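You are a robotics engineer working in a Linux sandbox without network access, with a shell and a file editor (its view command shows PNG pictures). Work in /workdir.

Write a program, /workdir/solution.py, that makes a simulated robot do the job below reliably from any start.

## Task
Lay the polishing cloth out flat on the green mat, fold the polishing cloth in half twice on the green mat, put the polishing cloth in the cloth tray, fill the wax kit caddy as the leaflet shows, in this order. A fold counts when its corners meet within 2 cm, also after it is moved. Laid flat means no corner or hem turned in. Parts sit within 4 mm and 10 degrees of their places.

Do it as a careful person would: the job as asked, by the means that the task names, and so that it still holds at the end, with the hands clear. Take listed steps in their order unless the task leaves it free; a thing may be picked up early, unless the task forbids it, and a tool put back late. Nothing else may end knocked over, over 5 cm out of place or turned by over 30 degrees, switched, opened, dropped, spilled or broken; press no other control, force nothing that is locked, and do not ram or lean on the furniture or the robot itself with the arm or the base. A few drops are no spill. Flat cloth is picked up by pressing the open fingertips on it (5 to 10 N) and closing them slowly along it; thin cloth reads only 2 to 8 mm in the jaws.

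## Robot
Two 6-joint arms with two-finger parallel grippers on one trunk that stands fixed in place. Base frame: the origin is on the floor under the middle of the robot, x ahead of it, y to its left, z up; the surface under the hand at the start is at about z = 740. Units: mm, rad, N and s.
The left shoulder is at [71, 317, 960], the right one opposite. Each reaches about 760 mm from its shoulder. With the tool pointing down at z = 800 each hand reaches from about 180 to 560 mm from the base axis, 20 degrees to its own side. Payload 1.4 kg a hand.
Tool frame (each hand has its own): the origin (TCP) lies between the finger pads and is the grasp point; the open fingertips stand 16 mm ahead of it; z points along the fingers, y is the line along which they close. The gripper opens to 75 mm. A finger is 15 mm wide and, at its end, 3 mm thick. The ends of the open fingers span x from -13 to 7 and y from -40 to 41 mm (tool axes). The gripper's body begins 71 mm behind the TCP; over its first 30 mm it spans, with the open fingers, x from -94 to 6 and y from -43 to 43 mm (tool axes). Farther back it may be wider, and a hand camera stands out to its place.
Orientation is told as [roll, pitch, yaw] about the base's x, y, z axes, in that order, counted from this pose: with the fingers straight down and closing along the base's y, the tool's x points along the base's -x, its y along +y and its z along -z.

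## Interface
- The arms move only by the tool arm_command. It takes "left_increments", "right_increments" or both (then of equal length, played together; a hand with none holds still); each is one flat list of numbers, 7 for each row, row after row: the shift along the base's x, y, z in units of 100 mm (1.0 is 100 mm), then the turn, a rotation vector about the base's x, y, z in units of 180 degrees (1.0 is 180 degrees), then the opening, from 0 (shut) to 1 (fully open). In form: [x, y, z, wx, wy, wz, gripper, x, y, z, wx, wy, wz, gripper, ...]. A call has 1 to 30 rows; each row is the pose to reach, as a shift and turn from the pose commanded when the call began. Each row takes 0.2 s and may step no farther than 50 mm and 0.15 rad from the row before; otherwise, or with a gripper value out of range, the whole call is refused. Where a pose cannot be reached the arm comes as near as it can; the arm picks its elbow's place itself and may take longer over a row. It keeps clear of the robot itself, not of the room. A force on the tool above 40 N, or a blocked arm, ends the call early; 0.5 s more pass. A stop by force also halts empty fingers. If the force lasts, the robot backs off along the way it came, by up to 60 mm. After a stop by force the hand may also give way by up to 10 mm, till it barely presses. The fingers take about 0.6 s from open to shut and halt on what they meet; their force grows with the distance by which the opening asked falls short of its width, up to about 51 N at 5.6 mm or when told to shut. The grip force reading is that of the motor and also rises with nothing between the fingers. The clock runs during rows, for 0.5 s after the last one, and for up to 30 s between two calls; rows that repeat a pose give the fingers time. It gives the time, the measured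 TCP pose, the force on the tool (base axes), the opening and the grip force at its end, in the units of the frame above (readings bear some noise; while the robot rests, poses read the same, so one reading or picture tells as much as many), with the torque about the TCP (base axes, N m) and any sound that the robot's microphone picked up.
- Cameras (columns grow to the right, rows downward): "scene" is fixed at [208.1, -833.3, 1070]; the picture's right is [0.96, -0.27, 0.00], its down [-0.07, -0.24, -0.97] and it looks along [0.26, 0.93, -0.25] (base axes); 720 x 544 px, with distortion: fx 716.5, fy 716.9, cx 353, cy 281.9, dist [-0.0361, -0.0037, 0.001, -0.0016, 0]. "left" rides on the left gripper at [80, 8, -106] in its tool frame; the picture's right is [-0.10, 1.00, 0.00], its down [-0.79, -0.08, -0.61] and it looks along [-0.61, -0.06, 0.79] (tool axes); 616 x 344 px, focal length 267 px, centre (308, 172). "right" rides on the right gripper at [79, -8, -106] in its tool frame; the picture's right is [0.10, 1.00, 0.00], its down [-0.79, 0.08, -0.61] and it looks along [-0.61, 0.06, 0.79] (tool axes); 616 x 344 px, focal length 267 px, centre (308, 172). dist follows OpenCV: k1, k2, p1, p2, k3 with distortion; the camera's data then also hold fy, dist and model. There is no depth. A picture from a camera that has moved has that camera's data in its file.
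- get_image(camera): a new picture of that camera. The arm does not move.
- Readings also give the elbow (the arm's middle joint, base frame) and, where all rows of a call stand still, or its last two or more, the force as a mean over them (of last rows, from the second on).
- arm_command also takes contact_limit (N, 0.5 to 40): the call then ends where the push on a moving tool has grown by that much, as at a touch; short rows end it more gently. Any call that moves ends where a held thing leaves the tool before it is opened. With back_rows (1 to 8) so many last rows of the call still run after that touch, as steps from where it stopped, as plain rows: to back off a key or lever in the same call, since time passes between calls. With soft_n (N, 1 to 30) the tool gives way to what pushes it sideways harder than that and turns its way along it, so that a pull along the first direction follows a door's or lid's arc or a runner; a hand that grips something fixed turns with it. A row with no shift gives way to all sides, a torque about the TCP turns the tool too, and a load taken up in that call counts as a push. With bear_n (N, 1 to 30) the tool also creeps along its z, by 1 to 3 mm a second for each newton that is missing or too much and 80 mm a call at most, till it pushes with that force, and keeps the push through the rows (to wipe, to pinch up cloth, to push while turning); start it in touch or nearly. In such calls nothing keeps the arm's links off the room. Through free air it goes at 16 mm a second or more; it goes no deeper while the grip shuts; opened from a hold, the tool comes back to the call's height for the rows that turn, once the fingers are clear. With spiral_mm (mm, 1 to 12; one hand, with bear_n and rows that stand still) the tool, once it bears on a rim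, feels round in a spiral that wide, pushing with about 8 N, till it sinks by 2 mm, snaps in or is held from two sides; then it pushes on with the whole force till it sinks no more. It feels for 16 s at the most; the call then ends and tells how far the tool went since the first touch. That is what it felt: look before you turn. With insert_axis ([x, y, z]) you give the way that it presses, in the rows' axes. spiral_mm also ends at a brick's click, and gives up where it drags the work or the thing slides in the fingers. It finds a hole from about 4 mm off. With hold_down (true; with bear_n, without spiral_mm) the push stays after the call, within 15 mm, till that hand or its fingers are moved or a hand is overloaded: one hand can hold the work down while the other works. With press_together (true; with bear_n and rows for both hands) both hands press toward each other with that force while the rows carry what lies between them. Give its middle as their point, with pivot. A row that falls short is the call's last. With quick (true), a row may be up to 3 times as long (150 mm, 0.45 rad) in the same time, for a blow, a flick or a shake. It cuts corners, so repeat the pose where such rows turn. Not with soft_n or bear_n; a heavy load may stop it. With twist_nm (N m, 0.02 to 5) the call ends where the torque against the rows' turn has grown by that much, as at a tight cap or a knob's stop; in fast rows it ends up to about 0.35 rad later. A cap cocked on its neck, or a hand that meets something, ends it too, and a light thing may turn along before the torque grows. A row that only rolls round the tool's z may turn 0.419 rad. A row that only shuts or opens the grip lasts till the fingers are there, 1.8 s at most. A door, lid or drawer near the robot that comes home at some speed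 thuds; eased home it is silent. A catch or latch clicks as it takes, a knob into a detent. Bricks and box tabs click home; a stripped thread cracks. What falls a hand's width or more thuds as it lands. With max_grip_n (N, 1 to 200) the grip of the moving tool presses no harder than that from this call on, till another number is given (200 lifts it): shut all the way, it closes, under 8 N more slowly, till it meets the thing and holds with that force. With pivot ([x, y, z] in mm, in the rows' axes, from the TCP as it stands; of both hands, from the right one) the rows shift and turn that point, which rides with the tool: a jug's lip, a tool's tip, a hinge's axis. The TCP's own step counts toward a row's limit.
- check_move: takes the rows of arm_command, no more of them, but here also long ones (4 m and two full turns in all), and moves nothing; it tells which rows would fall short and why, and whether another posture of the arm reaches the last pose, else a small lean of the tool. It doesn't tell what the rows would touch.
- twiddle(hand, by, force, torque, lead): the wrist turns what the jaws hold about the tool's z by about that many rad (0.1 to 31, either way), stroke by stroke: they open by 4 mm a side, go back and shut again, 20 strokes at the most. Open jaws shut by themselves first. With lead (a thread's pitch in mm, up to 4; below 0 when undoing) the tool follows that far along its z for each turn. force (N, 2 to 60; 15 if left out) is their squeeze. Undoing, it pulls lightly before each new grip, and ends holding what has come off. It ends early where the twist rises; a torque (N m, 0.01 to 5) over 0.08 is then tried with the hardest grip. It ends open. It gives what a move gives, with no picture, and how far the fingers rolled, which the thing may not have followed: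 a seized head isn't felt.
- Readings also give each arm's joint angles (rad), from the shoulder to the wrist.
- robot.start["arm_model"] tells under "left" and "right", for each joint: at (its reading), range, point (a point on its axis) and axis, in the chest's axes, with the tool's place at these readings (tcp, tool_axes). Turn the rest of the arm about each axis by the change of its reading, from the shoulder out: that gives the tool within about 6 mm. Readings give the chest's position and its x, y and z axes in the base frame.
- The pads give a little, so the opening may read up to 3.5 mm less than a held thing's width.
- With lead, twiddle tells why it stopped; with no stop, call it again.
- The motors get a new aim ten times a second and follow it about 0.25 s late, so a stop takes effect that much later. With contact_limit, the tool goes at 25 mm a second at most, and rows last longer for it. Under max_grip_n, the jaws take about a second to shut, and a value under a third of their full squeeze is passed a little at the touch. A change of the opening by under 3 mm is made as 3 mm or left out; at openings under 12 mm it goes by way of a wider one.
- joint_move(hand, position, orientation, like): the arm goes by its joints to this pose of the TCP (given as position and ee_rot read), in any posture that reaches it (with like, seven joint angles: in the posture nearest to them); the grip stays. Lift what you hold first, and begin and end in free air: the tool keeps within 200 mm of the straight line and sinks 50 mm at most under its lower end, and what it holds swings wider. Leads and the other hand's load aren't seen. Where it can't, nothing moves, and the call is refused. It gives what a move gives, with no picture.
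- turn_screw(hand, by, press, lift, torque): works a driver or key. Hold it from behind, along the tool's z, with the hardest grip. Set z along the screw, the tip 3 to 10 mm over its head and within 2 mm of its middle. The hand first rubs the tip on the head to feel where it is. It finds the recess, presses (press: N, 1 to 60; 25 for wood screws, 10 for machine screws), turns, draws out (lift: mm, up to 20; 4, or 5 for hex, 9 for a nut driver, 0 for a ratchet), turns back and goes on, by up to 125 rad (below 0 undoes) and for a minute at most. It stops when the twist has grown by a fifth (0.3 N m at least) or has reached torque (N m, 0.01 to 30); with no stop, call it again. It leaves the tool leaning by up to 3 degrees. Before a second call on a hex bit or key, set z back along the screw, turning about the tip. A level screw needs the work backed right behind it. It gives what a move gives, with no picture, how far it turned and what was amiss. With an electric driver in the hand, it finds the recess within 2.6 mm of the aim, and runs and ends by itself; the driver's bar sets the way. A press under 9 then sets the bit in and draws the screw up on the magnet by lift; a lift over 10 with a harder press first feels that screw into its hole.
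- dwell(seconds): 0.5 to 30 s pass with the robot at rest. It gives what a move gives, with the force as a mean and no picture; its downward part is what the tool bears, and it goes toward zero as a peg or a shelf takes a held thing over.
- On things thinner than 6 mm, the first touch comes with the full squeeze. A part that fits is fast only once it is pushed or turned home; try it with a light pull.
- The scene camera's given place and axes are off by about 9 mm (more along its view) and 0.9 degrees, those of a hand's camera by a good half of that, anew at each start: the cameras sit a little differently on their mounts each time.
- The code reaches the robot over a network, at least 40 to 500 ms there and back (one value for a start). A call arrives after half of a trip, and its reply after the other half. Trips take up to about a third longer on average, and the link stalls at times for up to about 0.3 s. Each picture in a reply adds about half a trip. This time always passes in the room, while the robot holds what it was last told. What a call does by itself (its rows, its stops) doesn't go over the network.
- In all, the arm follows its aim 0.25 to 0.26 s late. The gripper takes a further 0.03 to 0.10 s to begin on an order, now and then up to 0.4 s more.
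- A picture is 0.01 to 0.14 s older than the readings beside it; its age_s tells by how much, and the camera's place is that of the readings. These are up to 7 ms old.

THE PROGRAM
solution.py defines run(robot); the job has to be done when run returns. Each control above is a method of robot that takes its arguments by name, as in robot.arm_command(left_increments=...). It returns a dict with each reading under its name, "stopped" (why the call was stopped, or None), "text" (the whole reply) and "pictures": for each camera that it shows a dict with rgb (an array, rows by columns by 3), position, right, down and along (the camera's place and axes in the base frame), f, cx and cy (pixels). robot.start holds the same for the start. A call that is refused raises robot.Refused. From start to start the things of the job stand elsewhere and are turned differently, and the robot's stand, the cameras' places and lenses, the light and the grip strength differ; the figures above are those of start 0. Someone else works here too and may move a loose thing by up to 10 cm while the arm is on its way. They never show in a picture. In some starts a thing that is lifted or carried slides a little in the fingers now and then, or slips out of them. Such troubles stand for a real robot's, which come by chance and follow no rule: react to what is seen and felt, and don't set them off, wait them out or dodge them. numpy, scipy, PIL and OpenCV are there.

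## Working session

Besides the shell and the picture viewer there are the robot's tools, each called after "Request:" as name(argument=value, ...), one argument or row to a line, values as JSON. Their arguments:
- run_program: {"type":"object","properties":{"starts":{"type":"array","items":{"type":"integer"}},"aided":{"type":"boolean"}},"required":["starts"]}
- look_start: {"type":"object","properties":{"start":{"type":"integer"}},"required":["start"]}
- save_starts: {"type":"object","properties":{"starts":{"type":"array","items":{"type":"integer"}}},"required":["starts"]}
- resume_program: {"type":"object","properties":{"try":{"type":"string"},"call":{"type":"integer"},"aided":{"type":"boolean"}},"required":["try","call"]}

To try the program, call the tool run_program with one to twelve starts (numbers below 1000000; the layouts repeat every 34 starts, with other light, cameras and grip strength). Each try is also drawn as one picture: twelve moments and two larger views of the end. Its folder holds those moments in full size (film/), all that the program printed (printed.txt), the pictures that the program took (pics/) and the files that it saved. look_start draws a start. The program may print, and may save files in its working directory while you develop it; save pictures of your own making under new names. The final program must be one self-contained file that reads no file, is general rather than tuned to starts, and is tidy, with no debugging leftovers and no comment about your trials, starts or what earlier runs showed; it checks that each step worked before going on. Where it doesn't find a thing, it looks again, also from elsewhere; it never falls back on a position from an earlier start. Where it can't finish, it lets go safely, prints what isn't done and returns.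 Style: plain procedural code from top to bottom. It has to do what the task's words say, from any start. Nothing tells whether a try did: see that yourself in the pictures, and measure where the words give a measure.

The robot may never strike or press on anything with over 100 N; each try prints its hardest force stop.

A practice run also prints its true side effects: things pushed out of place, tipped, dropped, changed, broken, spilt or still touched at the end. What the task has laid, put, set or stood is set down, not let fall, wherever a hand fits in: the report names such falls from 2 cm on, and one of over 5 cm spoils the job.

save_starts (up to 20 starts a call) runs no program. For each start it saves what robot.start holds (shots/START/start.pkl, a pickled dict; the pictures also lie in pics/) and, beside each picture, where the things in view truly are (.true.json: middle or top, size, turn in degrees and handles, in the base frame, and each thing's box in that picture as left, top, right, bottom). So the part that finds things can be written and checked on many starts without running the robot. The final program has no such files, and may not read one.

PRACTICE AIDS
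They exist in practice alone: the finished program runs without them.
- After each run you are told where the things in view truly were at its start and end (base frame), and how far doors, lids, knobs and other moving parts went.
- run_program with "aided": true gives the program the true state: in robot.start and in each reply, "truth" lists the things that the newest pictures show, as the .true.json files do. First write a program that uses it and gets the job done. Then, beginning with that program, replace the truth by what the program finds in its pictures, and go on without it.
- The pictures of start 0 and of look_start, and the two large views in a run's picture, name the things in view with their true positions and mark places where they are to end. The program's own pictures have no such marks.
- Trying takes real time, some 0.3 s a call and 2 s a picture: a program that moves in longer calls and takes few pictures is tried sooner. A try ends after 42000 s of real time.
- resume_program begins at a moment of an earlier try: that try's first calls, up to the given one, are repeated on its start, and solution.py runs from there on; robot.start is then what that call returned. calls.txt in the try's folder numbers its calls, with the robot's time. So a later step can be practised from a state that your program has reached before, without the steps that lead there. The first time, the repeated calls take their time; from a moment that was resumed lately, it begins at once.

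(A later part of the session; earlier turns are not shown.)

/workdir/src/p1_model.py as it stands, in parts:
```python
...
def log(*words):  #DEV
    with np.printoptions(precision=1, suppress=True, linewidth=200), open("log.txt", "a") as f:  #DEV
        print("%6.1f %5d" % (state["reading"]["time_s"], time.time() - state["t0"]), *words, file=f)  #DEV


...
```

```bash
cd /workdir; for s in 11 32 22 28 19 15 26 20 2 6 18; do echo "== $s"; awk '/TRUTH held/{h=$0} /DONE open_up True/{print h; f=1} f&&/TRUTH survey|ACT brush/{print} /FLAT$|ACT open/{f=0}' runs/037_start$s/log.txt | sed -E 's/ +/ /g; s/^ ?([0-9]+)\.[0-9] [0-9]+/\1/; s/ open [0-9.]+//; s/TRUTH //; s/\], \[/|/g; s/, /,/g; s/ sides.*//; s/array//g; s/\[\(-?[0-9]+,-?[0-9]+\),\(.*//' ; done
```

```text
== 11
458 held [[-65,166,1|-60,-178,2|142,-198,1|163,143,1]] top 25.0
485 survey [[-127,168,1|-133,-190,1|141,-198,1|162,143,1]] top 17.0
485 ACT brush [([-116.4,147. ]),([-119.8,-171. ])] {'left': ([-23.9,8.4]),'right': ([-38.3,-4.9])} 
518 survey [[-129,169,1|-158,-188,1|138,-200,1|162,143,1]] top 8.0
518 ACT brush [([-118.6,147.8]),([-143.4,-169.2])] {'left': ([-22.3,9.3]),'right': ([-18.6,-5.2])} 
551 survey [[-130,169,1|-158,-188,1|137,-201,1|162,143,1]] top 8.0
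== 32
376 held [[-64,-167,1|-58,186,2|164,179,1|160,-168,9]] top 27.0
399 survey [[-124,-154,1|-150,203,3|144,199,1|151,-150,9]] top 19.0
399 ACT brush [([-139.4,183.7]),([-113.4,-132.5])] {'left': ([-10.8,7.3]),'right': ([-33.7,-7.7])} 
429 survey [[-142,-155,1|-151,204,3|144,199,1|151,-150,9]] top 9.0
== 22
275 held [[-72,172,2|-53,-183,2|170,-192,2|154,141,25]] top 31.0
298 survey [[-93,153,1|-144,-199,1|152,-207,3|151,128,25]] top 25.0
298 ACT brush [([-80.8,131.9]),([-131.6,-178.1])] {'left': ([-63.4,11.6]),'right': ([-37.2,-7. ])} 
333 survey [[-95,148,1|-163,-201,1|133,-218,3|142,118,25]] top 25.0
582 held [[167,164,1|168,-186,10|-59,-184,5|-58,170,1]] top 36.0
605 survey [[150,179,1|159,-170,10|-132,-178,1|-145,179,1]] top 10.0
== 28
313 held [[166,-169,1|165,184,2|-56,184,1|-58,-171,1]] top 31.0
341 survey [[158,-175,1|150,179,2|-121,174,1|-139,-183,1]] top 19.0
341 ACT brush [([-108.4,153.3]),([-126.6,-161.4])] {'left': ([-44.5,7.8]),'right': ([-29.9,-8.8])} 
380 survey [[155,-177,1|147,177,2|-148,176,1|-144,-182,1]] top 6.0
== 19
677 held [[-70,163,1|-73,-189,8|163,-183,5|154,157,13]] top 33.0
703 survey [[-125,163,1|-137,-193,10|156,-190,5|151,153,13]] top 13.0
703 ACT brush [([-113.3,141.7]),([-128. ,-175.7])] {'left': ([-39.9,7.2]),'right': ([-20. ,-7.2])} 
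738 survey [[-141,163,1|-141,-194,11|152,-191,5|149,152,13]] top 13.0
738 ACT brush [([-128.7,142.3]),([-133.,-176.])] {'left': ([-24.9,6.9]),'right': ([-15.2,-6.8])} 
774 survey [[-143,163,1|-145,-194,11|148,-192,5|147,151,13]] top 13.0
== 15
292 held [[-36,168,0|-36,-184,1|186,-186,-2|179,138,27]] top 31.0
321 survey [[-84,174,1|-103,-184,1|181,-193,1|179,138,27]] top 27.0
321 ACT brush [([167.7,127.6]),([ 171.4,-171.2])] {'left': ([13.5,15.8]),'right': ([ 11.5,-17.4])} 
360 survey [[-84,174,1|-103,-184,1|184,-197,0|190,151,22]] top 22.0
360 ACT brush [([-74.2,153. ]),([ -91.6,-164. ])] {'left': ([-32.8,8.8]),'right': ([-14.4,-6.6])} 
395 survey [[-102,175,1|-110,-184,1|184,-196,0|190,151,22]] top 22.0
395 ACT brush [([-91.4,154.4]),([ -99. ,-163.6])] {'left': ([-15.4,7.5]),'right': ([-7.2,-6.7])} 
428 survey [[-103,175,1|-110,-184,1|184,-196,0|189,151,22]] top 22.0
== 26
292 held [[168,-180,1|167,167,2|-49,161,1|-77,-174,26]] top 32.0
320 survey [[155,-161,1|147,188,2|-146,194,3|-110,-160,1]] top 19.0
320 ACT brush [([-132.4,174.6]),([ -98. ,-137.7])] {'left': ([-36.2,7.8]),'right': ([-51.6,-10.6])} 
355 survey [[149,-153,1|136,196,2|-160,192,1|-144,-162,15]] top 15.0
== 20
491 held [[166,190,4|168,-157,1|-60,-168,1|-60,179,9]] top 36.0
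519 survey [[157,182,4|159,-162,1|-134,-181,1|-54,162,1]] top 24.0
519 ACT brush [([-77.1,148.7]),([-123.2,-160.6])] {'left': ([-67.4,7.7]),'right': ([-46. ,-11.4])} 
561 survey [[144,161,3|130,-183,1|-164,-187,1|-62,149,1]] top 21.0
719 held [[163,-160,1|168,185,5|-58,181,1|-74,-172,1]] top 31.0
746 survey [[159,-159,1|163,188,5|-132,196,1|-121,-150,1]] top 19.0
746 ACT brush [([-118.5,176.5]),([-108.8,-130.1])] {'left': ([-31.9,12. ]),'right': ([-36.4,-13.3])} 
780 survey [[158,-159,1|162,188,5|-134,195,1|-134,-154,1]] top 19.0
780 ACT brush [([-121.6,175.1]),([-122.5,-133.5])] {'left': ([-27.8,11.7]),'right': ([-27.8,-11.7])} 
815 survey [[148,-158,1|155,191,5|-141,198,1|-146,-158,1]] top 6.0
== 2
651 held [[191,163,-2|185,-175,14|-32,-181,1|-34,169,2]] top 24.0
677 survey [[184,166,0|167,-179,14|-109,-179,1|-110,177,1]] top 14.0
677 ACT brush [([172.1,145.6]),([ 163. ,-165.2])] {'left': ([30.3,9.9]),'right': ([ 29.9,-11.1])} 
714 survey [[194,169,-2|186,-184,8|-109,-179,1|-102,178,1]] top 8.0
714 ACT brush [([180.8,146.3]),([ 176.6,-164.3])] {'left': ([15.7,10.3]),'right': ([ 15.2,-11. ])} 
746 survey [[195,170,-2|190,-185,7|-106,-179,1|-101,177,1]] top 7.0
746 ACT brush [([180.1,147.2]),([ 179.7,-164.7])] {'left': ([12.5,10.1]),'right': ([ 12.3,-10.4])} 
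778 survey [[195,170,-2|195,-184,6|-102,-180,1|-100,176,1]] top 6.0
== 6
320 held [[188,-176,1|190,168,9|-48,183,1|-37,-172,1]] top 31.0
348 survey [[185,-177,1|185,171,10|-74,172,1|-109,-180,2]] top 17.0
348 ACT brush [([177.2,154. ]),([ 173. ,-156.6])] {'left': ([24.8,9.8]),'right': ([ 24. ,-11.6])} 
379 survey [[207,-183,-2|207,174,5|-74,172,2|-92,-183,3]] top 17.0
379 ACT brush [([-61. ,152.6]),([ -80.2,-162. ])] {'left': ([-51.4,9.1]),'right': ([-32.2,-8. ])} 
411 survey [[203,-182,-2|195,175,10|-102,171,3|-96,-184,3]] top 10.0
411 ACT brush [([-89.9,151.7]),([ -84.9,-163.2])] {'left': ([-22.1,8.4]),'right': ([-27.6,-8.8])} 
444 survey [[199,-181,-2|190,176,8|-106,172,3|-100,-184,3]] top 9.0
761 held [[187,182,-2|187,-162,12|-45,-173,1|-33,175,1]] top 30.0
786 survey [[178,193,1|186,-158,13|-67,-165,1|-117,186,1]] top 18.0
786 ACT brush [([164.6,175.4]),([ 174.6,-137.9])] {'left': ([38.9,10.2]),'right': ([39.3,-8.4])} 
825 survey [[184,192,0|221,-162,4|-70,-179,2|-106,170,1]] top 7.0
825 ACT brush [([-92.3,150.2]),([ -59.7,-158.3])] {'left': ([-19. ,9.1]),'right': ([-53.4,-16. ])} 
858 survey [[183,191,1|207,-164,6|-89,-183,2|-113,173,1]] top 6.0
858 ACT brush [([-99.8,153.9]),([ -79.4,-162. ])] {'left': ([-11.7,7.1]),'right': ([-33.7,-9.7])} 
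891 survey [[182,190,1|204,-165,6|-93,-184,1|-114,173,1]] top 7.0
== 18
280 held [[167,-174,1|163,174,1|-76,179,1|-56,-176,5]] top 32.0
305 survey [[157,-180,1|159,171,1|-91,162,1|-136,-184,1]] top 17.0
305 ACT brush [([147.5,151.3]),([ 144.7,-159.1])] {'left': ([22.1,10.8]),'right': ([ 22.1,-10.8])} 
339 survey [[162,-183,1|168,173,1|-92,162,1|-133,-181,1]] top 17.0
640 held [[162,175,1|157,-163,22|-61,-179,2|-76,176,1]] top 32.0
665 survey [[160,173,3|142,-170,22|-138,-182,1|-105,161,1]] top 22.0
665 ACT brush [([-77. ,154.9]),([-124.5,-161.3])] {'left': ([-66.4,9.4]),'right': ([-25.5,-4.9])} 
705 survey [[107,197,2|136,-147,22|-152,-182,1|-170,133,3]] top 22.0
```

```bash
cd /workdir/dev; cat > t35.py <<'EOF'
# corner offsets in the frame of the second lay
import re,sys,ast,numpy as np
np.set_printoptions(precision=0,suppress=True,linewidth=200)
for s in sys.argv[2:]:
    L=open(f'/workdir/runs/{sys.argv[1]}_start{s}/log.txt').read().split('\n'); way=None; T=[]
    for l in L:
        m=re.search(r"TRUTH (\w+) (\[\[.*?\]\]).*top (\S+)",l)
        if m: T.append((m.group(1),np.array(ast.literal_eval(m.group(2)),float),float(m.group(3)),l.split()[0]))
        if 'ACT fold2' in l: print('==',s,l.split('ACT')[1]); n0=len(T)
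        if 'ACT arch' in l or 'ACT span' in l or 'ACT even' in l or 'ACT stow' in l: print('   ',l.split('ACT')[1].strip()[:60])
        m=re.search(r"ACT lay2 \S+ \[(.*?)\] (\S+)",l)
        if m:
            way=float(m.group(2)); end=np.array(m.group(1).split(),float); print('    way %.0f'%way,end); w=np.radians(way); R=np.array([[np.cos(w),-np.sin(w)],[np.sin(w),np.cos(w)]])
        if way is not None and 'TRUTH' in l and T[-1][0]!='hanging':
            c=T[-1][1]; loc=np.c_[(c[:,:2]-end)@R,c[:,2]]; d=np.linalg.norm(c[:,None]-c,axis=-1)
            if T[-1][0]!='survey' or T[-2][0]=='held': print('   %-8s'%T[-1][0],' | '.join('%4d %4d %2d'%tuple(p) for p in loc),' top %d spread %.0f'%(T[-1][2],d.max()))
        if 'STOWED' in l or 'GIVEUP' in l or 'ACT open' in l: way=None
EOF
python3 t35.py 037 11 32 22 28 19 15
```

```text
== 11  fold2 left 1.02081282382226 [('l', 0, 40, -32), ('r', 0, 40, 36), ('f', 0, 40, 4)]
    arch -3.25 25.5
    span 121.3074873156586
    way -46 [ 25. -60.]
   held     -163   85  2 | -160   75  2 | -151   72  1 | -162   73  5  top 35 spread 18
   survey   -163   85  3 | -160   75  1 | -151   72  1 | -161   74  5  top 21 spread 18
    even 20.0 50.0 0.5591869562148848 -56.41130930862147
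   taken    -160   83  3 | -159   75  2 | -151   72  1 | -157   71  6  top 25 spread 14
   drawn    -144   78  4 | -144   71  3 | -139   70  1 | -136   67  6  top 18 spread 13
   clear    -144   78  4 | -144   71  3 | -139   71  1 | -137   67  6  top 16 spread 13
   taken    -143   79  4 | -144   71  3 | -139   70  1 | -137   67  6  top 16 spread 13
    stow 31 -101.79315995839865
   lifted     16   53  4 |   13   46  3 |   16   44  1 |   16   40  6  top 82 spread 13
   held      193  -95  5 |  188  -99  4 |  191 -101  2 |  190 -105  7  top 22 spread 10
   tray      193  -95  5 |  188  -99  4 |  191 -101  2 |  190 -105  7  top 18 spread 10
== 32  fold2 right 1.0200156632280037 [('l', 0, 319, 32), ('r', 0, 319, -32), ('f', 0, 319, 4)]
    arch -2.25 25.0
    span 118.24417054617219
    way -30 [ 74. -42.]
   held     -143  -90  1 | -136  -63  1 | -132  -71  4 | -152  -79 23  top 36 spread 32
   survey   -144  -90  1 | -136  -63  1 | -132  -71  3 | -154  -80 20  top 32 spread 31
    even 40.0 45.0 0.5280376561192713 -80.40039886432304
   taken    -144  -90  1 | -136  -63  1 | -132  -71  3 | -148  -79 18  top 29 spread 28
   drawn    -134  -83  7 | -135  -68  1 | -128  -70  3 | -132  -71 22  top 22 spread 22
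   clear    -135  -82  7 | -135  -68  1 | -128  -70  3 | -132  -71 22  top 22 spread 22
   taken    -135  -82  6 | -135  -68  1 | -128  -70  4 | -132  -71 22  top 22 spread 22
    stow 25 -109.7453936116704
   lifted    -78  -88  1 |  -76  -77  1 |  -67  -77  1 |  -71  -78 15  top 88 spread 18
   held       -2 -237 16 |    5 -232 12 |    8 -234  5 |    6 -234 19  top 23 spread 16
   tray       -3 -237 16 |    5 -232 12 |    8 -235  5 |    5 -234 19  top 21 spread 16
== 22  fold2 left 1.6931516303255263 [('l', 0, 26, -20), ('r', 0, 26, 40), ('f', 0, 26, 4)]
    arch -2.0 28.5
    span 120.89422162436139
    way -45 [ 25. -60.]
   held     -157   50  7 | -148   59  1 | -156   71  2 | -165   59  9  top 38 spread 21
   survey   -157   60  8 | -148   60  1 | -156   71  2 | -163   61  8  top 18 spread 16
    even 40.0 50.0 0.4343334003723872 -56.45230635514637
== 28  fold2 right 1.3160079842684962 [('l', 0, 320, 40), ('r', 0, 320, -24), ('f', 0, 320, 4)]
    arch 1.5 28.0
    span 120.89573005762207
    way -135 [-25. -25.]
   held     -169   64  1 | -176   35  8 | -181   64  3 | -175   63  2  top 41 spread 30
   survey   -167   64  1 | -169   46  8 | -172   73  4 | -171   66  2  top 29 spread 27
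    even -20.0 40.0 -0.06895120108998007 55.84035322381434
   taken    -162   65  1 | -163   48  9 | -167   73  4 | -165   69  2  top 28 spread 25
   drawn    -138   72  1 | -137   53  8 | -141   79  4 | -143   76  2  top 31 spread 26
   clear    -139   72  1 | -139   54  8 | -141   79  4 | -143   76  2  top 27 spread 25
   taken    -138   72  1 | -138   54  8 | -141   79  4 | -143   76  2  top 28 spread 25
    stow 31 -78.56880412074484
   lifted    -23   72  1 |  -19   55  7 |  -29   77  4 |  -28   74  2  top 140 spread 24
   held      133  190 12 |  140  193  2 |  123  188  8 |  129  187 11  top 48 spread 18
   tray      129  197 12 |  135  199  2 |  119  195  2 |  124  194 11  top 39 spread 17
== 19  fold2 left 1.1063773940601787 [('l', 0, 64, -32), ('r', 0, 64, 36), ('f', 0, 64, 4)]
    arch 1.25 34.0
    span 117.33667026630913
    way -45 [ 25. -60.]
   held     -157   94  6 | -153   92  4 | -133   92  1 | -125   89 18  top 39 spread 34
   survey   -155   94  5 | -153   92  3 | -133   93  1 | -123   90 18  top 30 spread 35
    even 28.0 50.0 0.6217536165594586 -56.485310699763914
== 15  fold2 left 2.369500970898303 [('l', 0, 25, -20), ('r', 0, 25, 40), ('f', 0, 25, 4)]
    arch 1.25 28.5
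    span 116.93205047574233
    way -45 [ 95. -60.]
   held     -169   79  4 | -160   78  1 | -154   84  1 | -151   67 32  top 35 spread 35
   survey   -168   79  5 | -160   78  1 | -154   84  1 | -149   67 33  top 33 spread 36
    even 20.0 50.0 0.384381727689716 -70.0516111839933
   taken    -167   78  5 | -160   78  1 | -154   84  1 | -148   67 33  top 33 spread 37
   drawn    -149   77  5 | -146   78  1 | -141   83  1 | -128   63 32  top 32 spread 39
   clear    -150   76  6 | -146   78  1 | -141   83  1 | -129   65 32  top 32 spread 38
   taken    -149   77  5 | -146   78  1 | -141   83  1 | -129   64 32  top 32 spread 38
    stow 28 -115.07507546080971
   lifted     15   50  5 |   19   49  1 |   27   51  1 |   24   29 32  top 84 spread 38
   held      163 -147  6 |  165 -151  2 |  172 -152  2 |  161 -170 33  top 33 spread 38
   tray      163 -147  6 |  165 -151  2 |  172 -152  2 |  161 -170 33  top 33 spread 38
```

```bash
cd /workdir; wc -l src/*.py; ls dev | head -100; cat /tmp/ed.py
```

```text
   254 src/p1_model.py
   414 src/p2_motion.py
   358 src/p3_sight.py
   159 src/p4_cloth_sight.py
   509 src/p5_cloth.py
   365 src/p6_fold.py
   418 src/p7_kit_sight.py
   344 src/p8_kit.py
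    82 src/p9_job.py
    57 src/x_dev.py
     3 src/x_layouts.py
    12 src/x_resume.py
  2975 total
brsum.py
build.py
cal1.py
cal2.py
cal3.py
e0.py
e1.py
e10.py
e11.py
e12.py
e13.py
e14.py
e15.py
e16.py
e17.py
e18.py
e19.py
e2.py
e20.py
e21.py
e22.py
e23.py
e24.py
e3.py
e4.py
e5.py
e6.py
e7.py
e8.py
e9.py
fake.py
fric.py
g1.py
g2.py
kin.py
kp.py
lg.sh
lib0.py
lib1.py
load.py
mk.sh
mkresume.py
mont.py
old
old_p5_run008.py
prof.py
src_before_017
sumlog.sh
summary.py
summary2.py
t1.py
t10.py
t11.py
t12.py
t13.py
t14.py
t15.py
t16.py
t17.py
t18.py
t19.py
t2.py
t20.py
t21.py
t22.py
t23.py
t24.py
t25.py
t26.py
t27.py
t28.py
t29.py
t3.py
t30.py
t31.py
t32.py
t33.py
t34.py
t35.py
t36.py
t37.py
t38.py
t39.py
t4.py
t40.py
t41.py
t42.py
t43.py
t44.py
t45.py
t5.py
t6.py
t7.py
t8.py
t9.py
tips.py
v1.py
v10.py
v11.py
v12.py
def sub(path, old, new, count=1):
    s=open(path).read(); assert old in s, (path, old[:70]); open(path,'w').write(s.replace(old,new,count))
def cut(path, start, end, new):
    s=open(path).read(); i=s.index(start); j=len(s) if end is None else s.index(end,i+1); open(path,'w').write(s[:i]+new+s[j:])
P1,P2,P3,P4,P5,P6,P7,P8,P9=['/workdir/src/'+n for n in ('p1_model.py','p2_motion.py','p3_sight.py','p4_cloth_sight.py','p5_cloth.py','p6_fold.py','p7_kit_sight.py','p8_kit.py','p9_job.py')]
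```

```bash
cd /workdir; grep -n "^def \|^[A-Z_]* = " src/p1_model.py src/p2_motion.py src/p5_cloth.py src/p6_fold.py src/p8_kit.py src/p9_job.py | cut -c1-170
```

```text
src/p1_model.py:16:DEG = np.pi / 180
src/p1_model.py:17:UP = np.array([0.0, 0.0, 1.0])
src/p1_model.py:18:HANDS = ("left", "right")
src/p1_model.py:19:OTHER = {"left": "right", "right": "left"}
src/p1_model.py:22:SHOULDER = {"left": np.array([60.0, 300.0, 960.0]), "right": np.array([60.0, -300.0, 960.0])}
src/p1_model.py:24:WRIST_TO_TCP = np.array([44.0, 0.0, 166.3])
src/p1_model.py:25:TOOL_DOWN = np.diag([-1.0, 1.0, -1.0])
src/p1_model.py:26:JOINT_LOW = np.array([-2.5, -1.536, 0.035, -1.536, -1.536, -2.059])
src/p1_model.py:27:JOINT_HIGH = np.array([2.5, 2.059, 3.054, 1.536, 1.536, 2.059])
src/p1_model.py:28:LINK_MASS = np.array([0.15, 1.47, 0.98, 0.47, 0.4, 0.7])
src/p1_model.py:29:STIFFNESS = np.array([80.0, 80, 80, 10, 10, 10])
src/p1_model.py:30:FRICTION_LAG = np.array([0.22, 0.42, 0.55, 0.40, 0.45, 0.40]) * DEG
src/p1_model.py:31:GEAR_PLAY = np.array([0.15, 0.04, 0.02, 0.02, 0.07, 0.05]) * DEG
src/p1_model.py:32:EXTRA_TILTS = np.arange(-60, 96, 2.5) * DEG
src/p1_model.py:33:FULL_OPENING = 75.0
src/p1_model.py:34:TIP_AHEAD = 16.0
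src/p1_model.py:36:FINGER_PROFILE = np.array([[16, -6.5, 3], [5, -15, 4.6], [-5, -22.3, 6.5], [-12, -26, 8.2], [-26, -36, 14],
src/p1_model.py:43:ERROR_MEAN = np.r_[np.zeros(6), np.array([0, .03, .1, .2, 0, 0, 0, 0, 0, .1, .1, .35]) * DEG, np.zeros(12)]
src/p1_model.py:44:ERROR_SPREAD = np.r_[np.array([.7, 1, 1.5, 2, 2, 2.5, 0, .1, .15, .4, .3, 0, 0, .05, .08, .2, .15, .3]) * DEG,
src/p1_model.py:46:SLOTS = {"left": slice(0, 30), "right": slice(30, 60), "mat": slice(60, 63), "caddy": slice(63, 66)}
src/p1_model.py:50:MAT_HALF = np.array([180.0, 210.0])
src/p1_model.py:62:def log(*words):  #DEV
src/p1_model.py:69:def turn(axis, angle):
src/p1_model.py:81:def spun(vector):
src/p1_model.py:85:def turn_between(first, second):
src/p1_model.py:89:def apply(matrix, vector):
src/p1_model.py:93:def length(vector):
src/p1_model.py:97:def unit(vector):
src/p1_model.py:102:def bearing(vector):
src/p1_model.py:106:def heading(angle):
src/p1_model.py:110:def wrapped(angle):
src/p1_model.py:114:def across(vector):
src/p1_model.py:118:def at_height(xy, z):
src/p1_model.py:123:def combinations(*choices):
src/p1_model.py:128:def tool_turn(yaw, tilt=0.0, side=0.0, spin=0.0):
src/p1_model.py:135:def chain(hand, q):
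src/p1_model.py:151:def solve_chain(hand, position, axes):
src/p1_model.py:167:def gravity_torque(hand, q):
src/p1_model.py:176:def yielding(hand, q, force, point=(0.0, 0.0, TIP_AHEAD)):
src/p1_model.py:182:def errors_of(name):
src/p1_model.py:186:def joint_error(hand, q):
src/p1_model.py:191:def true_pose(hand, q, sense=0.0):
src/p1_model.py:199:def motor_angles(hand, position, axes):
src/p1_model.py:206:def slack(q):
src/p1_model.py:212:def camera_pose(hand, position, axes):
src/p1_model.py:217:def read_angles(hand):
src/p1_model.py:222:def read_sense(hand):
src/p1_model.py:226:def tool_pose(hand):
src/p1_model.py:230:def jaw_width(hand):
src/p1_model.py:234:def wake(robot):
src/p1_model.py:251:def given_axes(picture):
src/p2_motion.py:3:def hand_points(opening):
src/p2_motion.py:15:def arm_balls(hand, q):
src/p2_motion.py:24:def box_distance(points, box):
src/p2_motion.py:30:def post_distance(out, up):
src/p2_motion.py:35:def wall_distance(points, box):
src/p2_motion.py:41:def part_distance(points, name, foot, axis):
src/p2_motion.py:47:def trunk_distance(points):
src/p2_motion.py:55:def room_distance(points, ignore=()):
src/p2_motion.py:68:def clearance(hand, q, opening, ignore=(), other=None):
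src/p2_motion.py:81:def padded_balls(hand, q):
src/p2_motion.py:91:def arms_gap(hand, q, other):
src/p2_motion.py:100:def goal_pose(hand):
src/p2_motion.py:104:def straight(first, second, count):
src/p2_motion.py:110:def line_rows(hand, start, position, axes, step):
src/p2_motion.py:119:def joint_rows(hand, start, end, step):
src/p2_motion.py:126:def play(paths, grips=None, rest=0, push=0.0, drags=None, **options):
src/p2_motion.py:167:def take_over(hand, q):
src/p2_motion.py:172:def command_afresh(hand):
src/p2_motion.py:188:def between(rows, marks):
src/p2_motion.py:192:def prolonged(rows, count):
src/p2_motion.py:196:def row_effort(hand, rows, step, swing):
src/p2_motion.py:203:def motor_aims(hand, rows, pushes):
src/p2_motion.py:215:def to_increments(hand, aims, grips):
src/p2_motion.py:223:def slide(hand, position, axes=None, step=25.0, grip=None, **options):
src/p2_motion.py:230:def settle(hands, within=1.5, tries=2):
src/p2_motion.py:249:def raised(hand, q, rise, retreat):
src/p2_motion.py:259:def route(hand, end, opening, ignore=(), step=42.0, load=None):
src/p2_motion.py:293:def leaning(hand, position, axes):
src/p2_motion.py:300:def tilted_postures(hand, positions, leanings, ignore=()):
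src/p2_motion.py:310:def carry_rows(hand, positions, axes, ignore=()):
src/p2_motion.py:339:def parted(paths, ignore):
src/p2_motion.py:358:def carry(ways, step, axes=None, ignore=()):
src/p2_motion.py:381:def within_reach(points, axes, way, most=240):
src/p2_motion.py:393:def travel(hand, end, grip=None, ignore=(), step=42.0, load=None):
src/p2_motion.py:405:def park(hand):
src/p5_cloth.py:3:def pinch_options(hand, points, closing, changes, later=(), opening=RIDGE_OPENING, alone=False):
src/p5_cloth.py:30:def leeway(degrees):
src/p5_cloth.py:34:def best_pair(options, count=40):
src/p5_cloth.py:45:def hover(hand, plan):
src/p5_cloth.py:49:def rows_over(hand, place, axes):
src/p5_cloth.py:59:def press(plans, push, within=9.0):
src/p5_cloth.py:87:def gather(plans, push):
src/p5_cloth.py:99:def pinch(plans, lift=25.0, within=9.0, push=PINCH_PUSH):
src/p5_cloth.py:103:def pick_up(plans, lift, push=PINCH_PUSH):
src/p5_cloth.py:112:def slide_pressing(shifts, push, opening=None):
src/p5_cloth.py:134:def ease_off():
src/p5_cloth.py:138:def holds():
src/p5_cloth.py:142:def let_go(hands=HANDS, opening=40.0, ignore=()):
src/p5_cloth.py:156:def put_down():
src/p5_cloth.py:165:def mat_way(angle):
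src/p5_cloth.py:169:def laying_stops(ends, axes, way, hang, drag, finish=((45, 30), (9, 26), (0, 5))):
src/p5_cloth.py:186:def lift_and_lay(stops, axes):
src/p5_cloth.py:199:def brush(points, shifts):
src/p5_cloth.py:224:def flaw(tip):
src/p5_cloth.py:229:def later_turns(course, toward):
src/p5_cloth.py:233:def tail_options(hand, tip, course, deeper):
src/p5_cloth.py:243:def corner_options(hand, tip, guide, course, deeper):
src/p5_cloth.py:254:def take_tip(hand, tips, options):
src/p5_cloth.py:273:def course_of(name, middle, way, span):
src/p5_cloth.py:279:def lay(courses, way, hang, drag, **finish):
src/p5_cloth.py:290:def near_x(least):
src/p5_cloth.py:295:def triangle_place(depth):
src/p5_cloth.py:302:def fetch_back(outline):
src/p5_cloth.py:315:def diagonal_span(first, second):
src/p5_cloth.py:320:def draw_out(outline, tips):
src/p5_cloth.py:350:def diagonal_pinches(tips):
src/p5_cloth.py:362:def peaks_among(tips, middle, way):
src/p5_cloth.py:368:def take_peaks(middle, way, courses):
src/p5_cloth.py:397:def nearest_hem():
src/p5_cloth.py:402:def hem_courses(span=LONG - 20):
src/p5_cloth.py:407:def touching_down(hand, shift):
src/p5_cloth.py:418:def lay_by_hem():
src/p5_cloth.py:436:def open_up(outline, tips, shortcut):
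src/p5_cloth.py:468:def corners_of(outline):
src/p5_cloth.py:474:def lies_flat(outline, overhang):
src/p5_cloth.py:485:def depth_of(outline):
src/p5_cloth.py:491:def pull_taut(outline):
src/p6_fold.py:7:def is_folded(outline, most_length, most_width, least_share):
src/p6_fold.py:17:def frame_of(outline, near=None):
src/p6_fold.py:24:def border(outline, point, way):
src/p6_fold.py:30:def edge_shift(hand, point, inward, aside=np.arange(-44, 45, 4)):
src/p6_fold.py:42:def bite_of(hand, plan, edge, inward):
src/p6_fold.py:51:def press_at_edge(hand, plan, edge, inward, bite):
src/p6_fold.py:69:def shifted(plan, shift):
src/p6_fold.py:73:def crosswise_pair(hem, crease):
src/p6_fold.py:92:def forward(way):
src/p6_fold.py:97:def strip_places():
src/p6_fold.py:111:def strip_place():
src/p6_fold.py:134:def fold_lengthwise(outline, place, way):
src/p6_fold.py:155:def towed(start, way):
src/p6_fold.py:169:def towing_plan(ridge, way):
src/p6_fold.py:188:def second_lay(plans, inward, span, holder):
src/p6_fold.py:217:def strip_frame(outline, way):
src/p6_fold.py:224:def close_round(hand, plan, height):
src/p6_fold.py:233:def ridge_end(hand, edge, inward):
src/p6_fold.py:248:def raise_hems(hand, plan, hem, inward):
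src/p6_fold.py:267:def fold_crosswise(outline, way):
src/p6_fold.py:311:def draw_even(plans):
src/p6_fold.py:329:def stow(ridge, way):
src/p6_fold.py:357:def lies_in_tray():
src/p8_kit.py:3:GRIP_POINT = np.array([-2.0, 0.0, 8.0])
src/p8_kit.py:7:def onto(first, second):
src/p8_kit.py:12:def grip_costs(name, positions, axes, moves, least):
src/p8_kit.py:24:def loose_opening(name):
src/p8_kit.py:28:def best_seat(name, foot, axis):
src/p8_kit.py:44:def best_grip(name):
src/p8_kit.py:64:def in_jaws(name):
src/p8_kit.py:68:def take_part(name):
src/p8_kit.py:103:def held_points(name, foot, axis):
src/p8_kit.py:110:def see_held(view, name, foot, axis):
src/p8_kit.py:136:def foot_place(foot):
src/p8_kit.py:141:def leant_rows(axes, foot, spots, leans):
src/p8_kit.py:147:def best_lean(name, axes, foot, axis, tried):
src/p8_kit.py:159:def sink_part(name, axes, foot, lean, lowest):
src/p8_kit.py:189:def release_part(name, position, axes):
src/p8_kit.py:199:def balance_brush(view, axes, grip):
src/p8_kit.py:210:def seat_part(name, foot, axis):
src/p8_kit.py:248:def stand_aside(name, foot, axis):
src/p8_kit.py:267:def look_for_caddy(name, foot, axis):
src/p8_kit.py:281:def is_seated(name, within):
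src/p8_kit.py:312:def put_in(name):
src/p8_kit.py:335:def fill_caddy():
src/p9_job.py:3:PATIENCE = 3000.0  # After so many seconds the cloth is not begun on again.
src/p9_job.py:6:def attempt(step, *arguments):
src/p9_job.py:18:def smoothed():
src/p9_job.py:29:def lay_flat():
src/p9_job.py:44:def put_cloth_away():
src/p9_job.py:61:def let_go_of_all():
src/p9_job.py:70:def run(robot):
```

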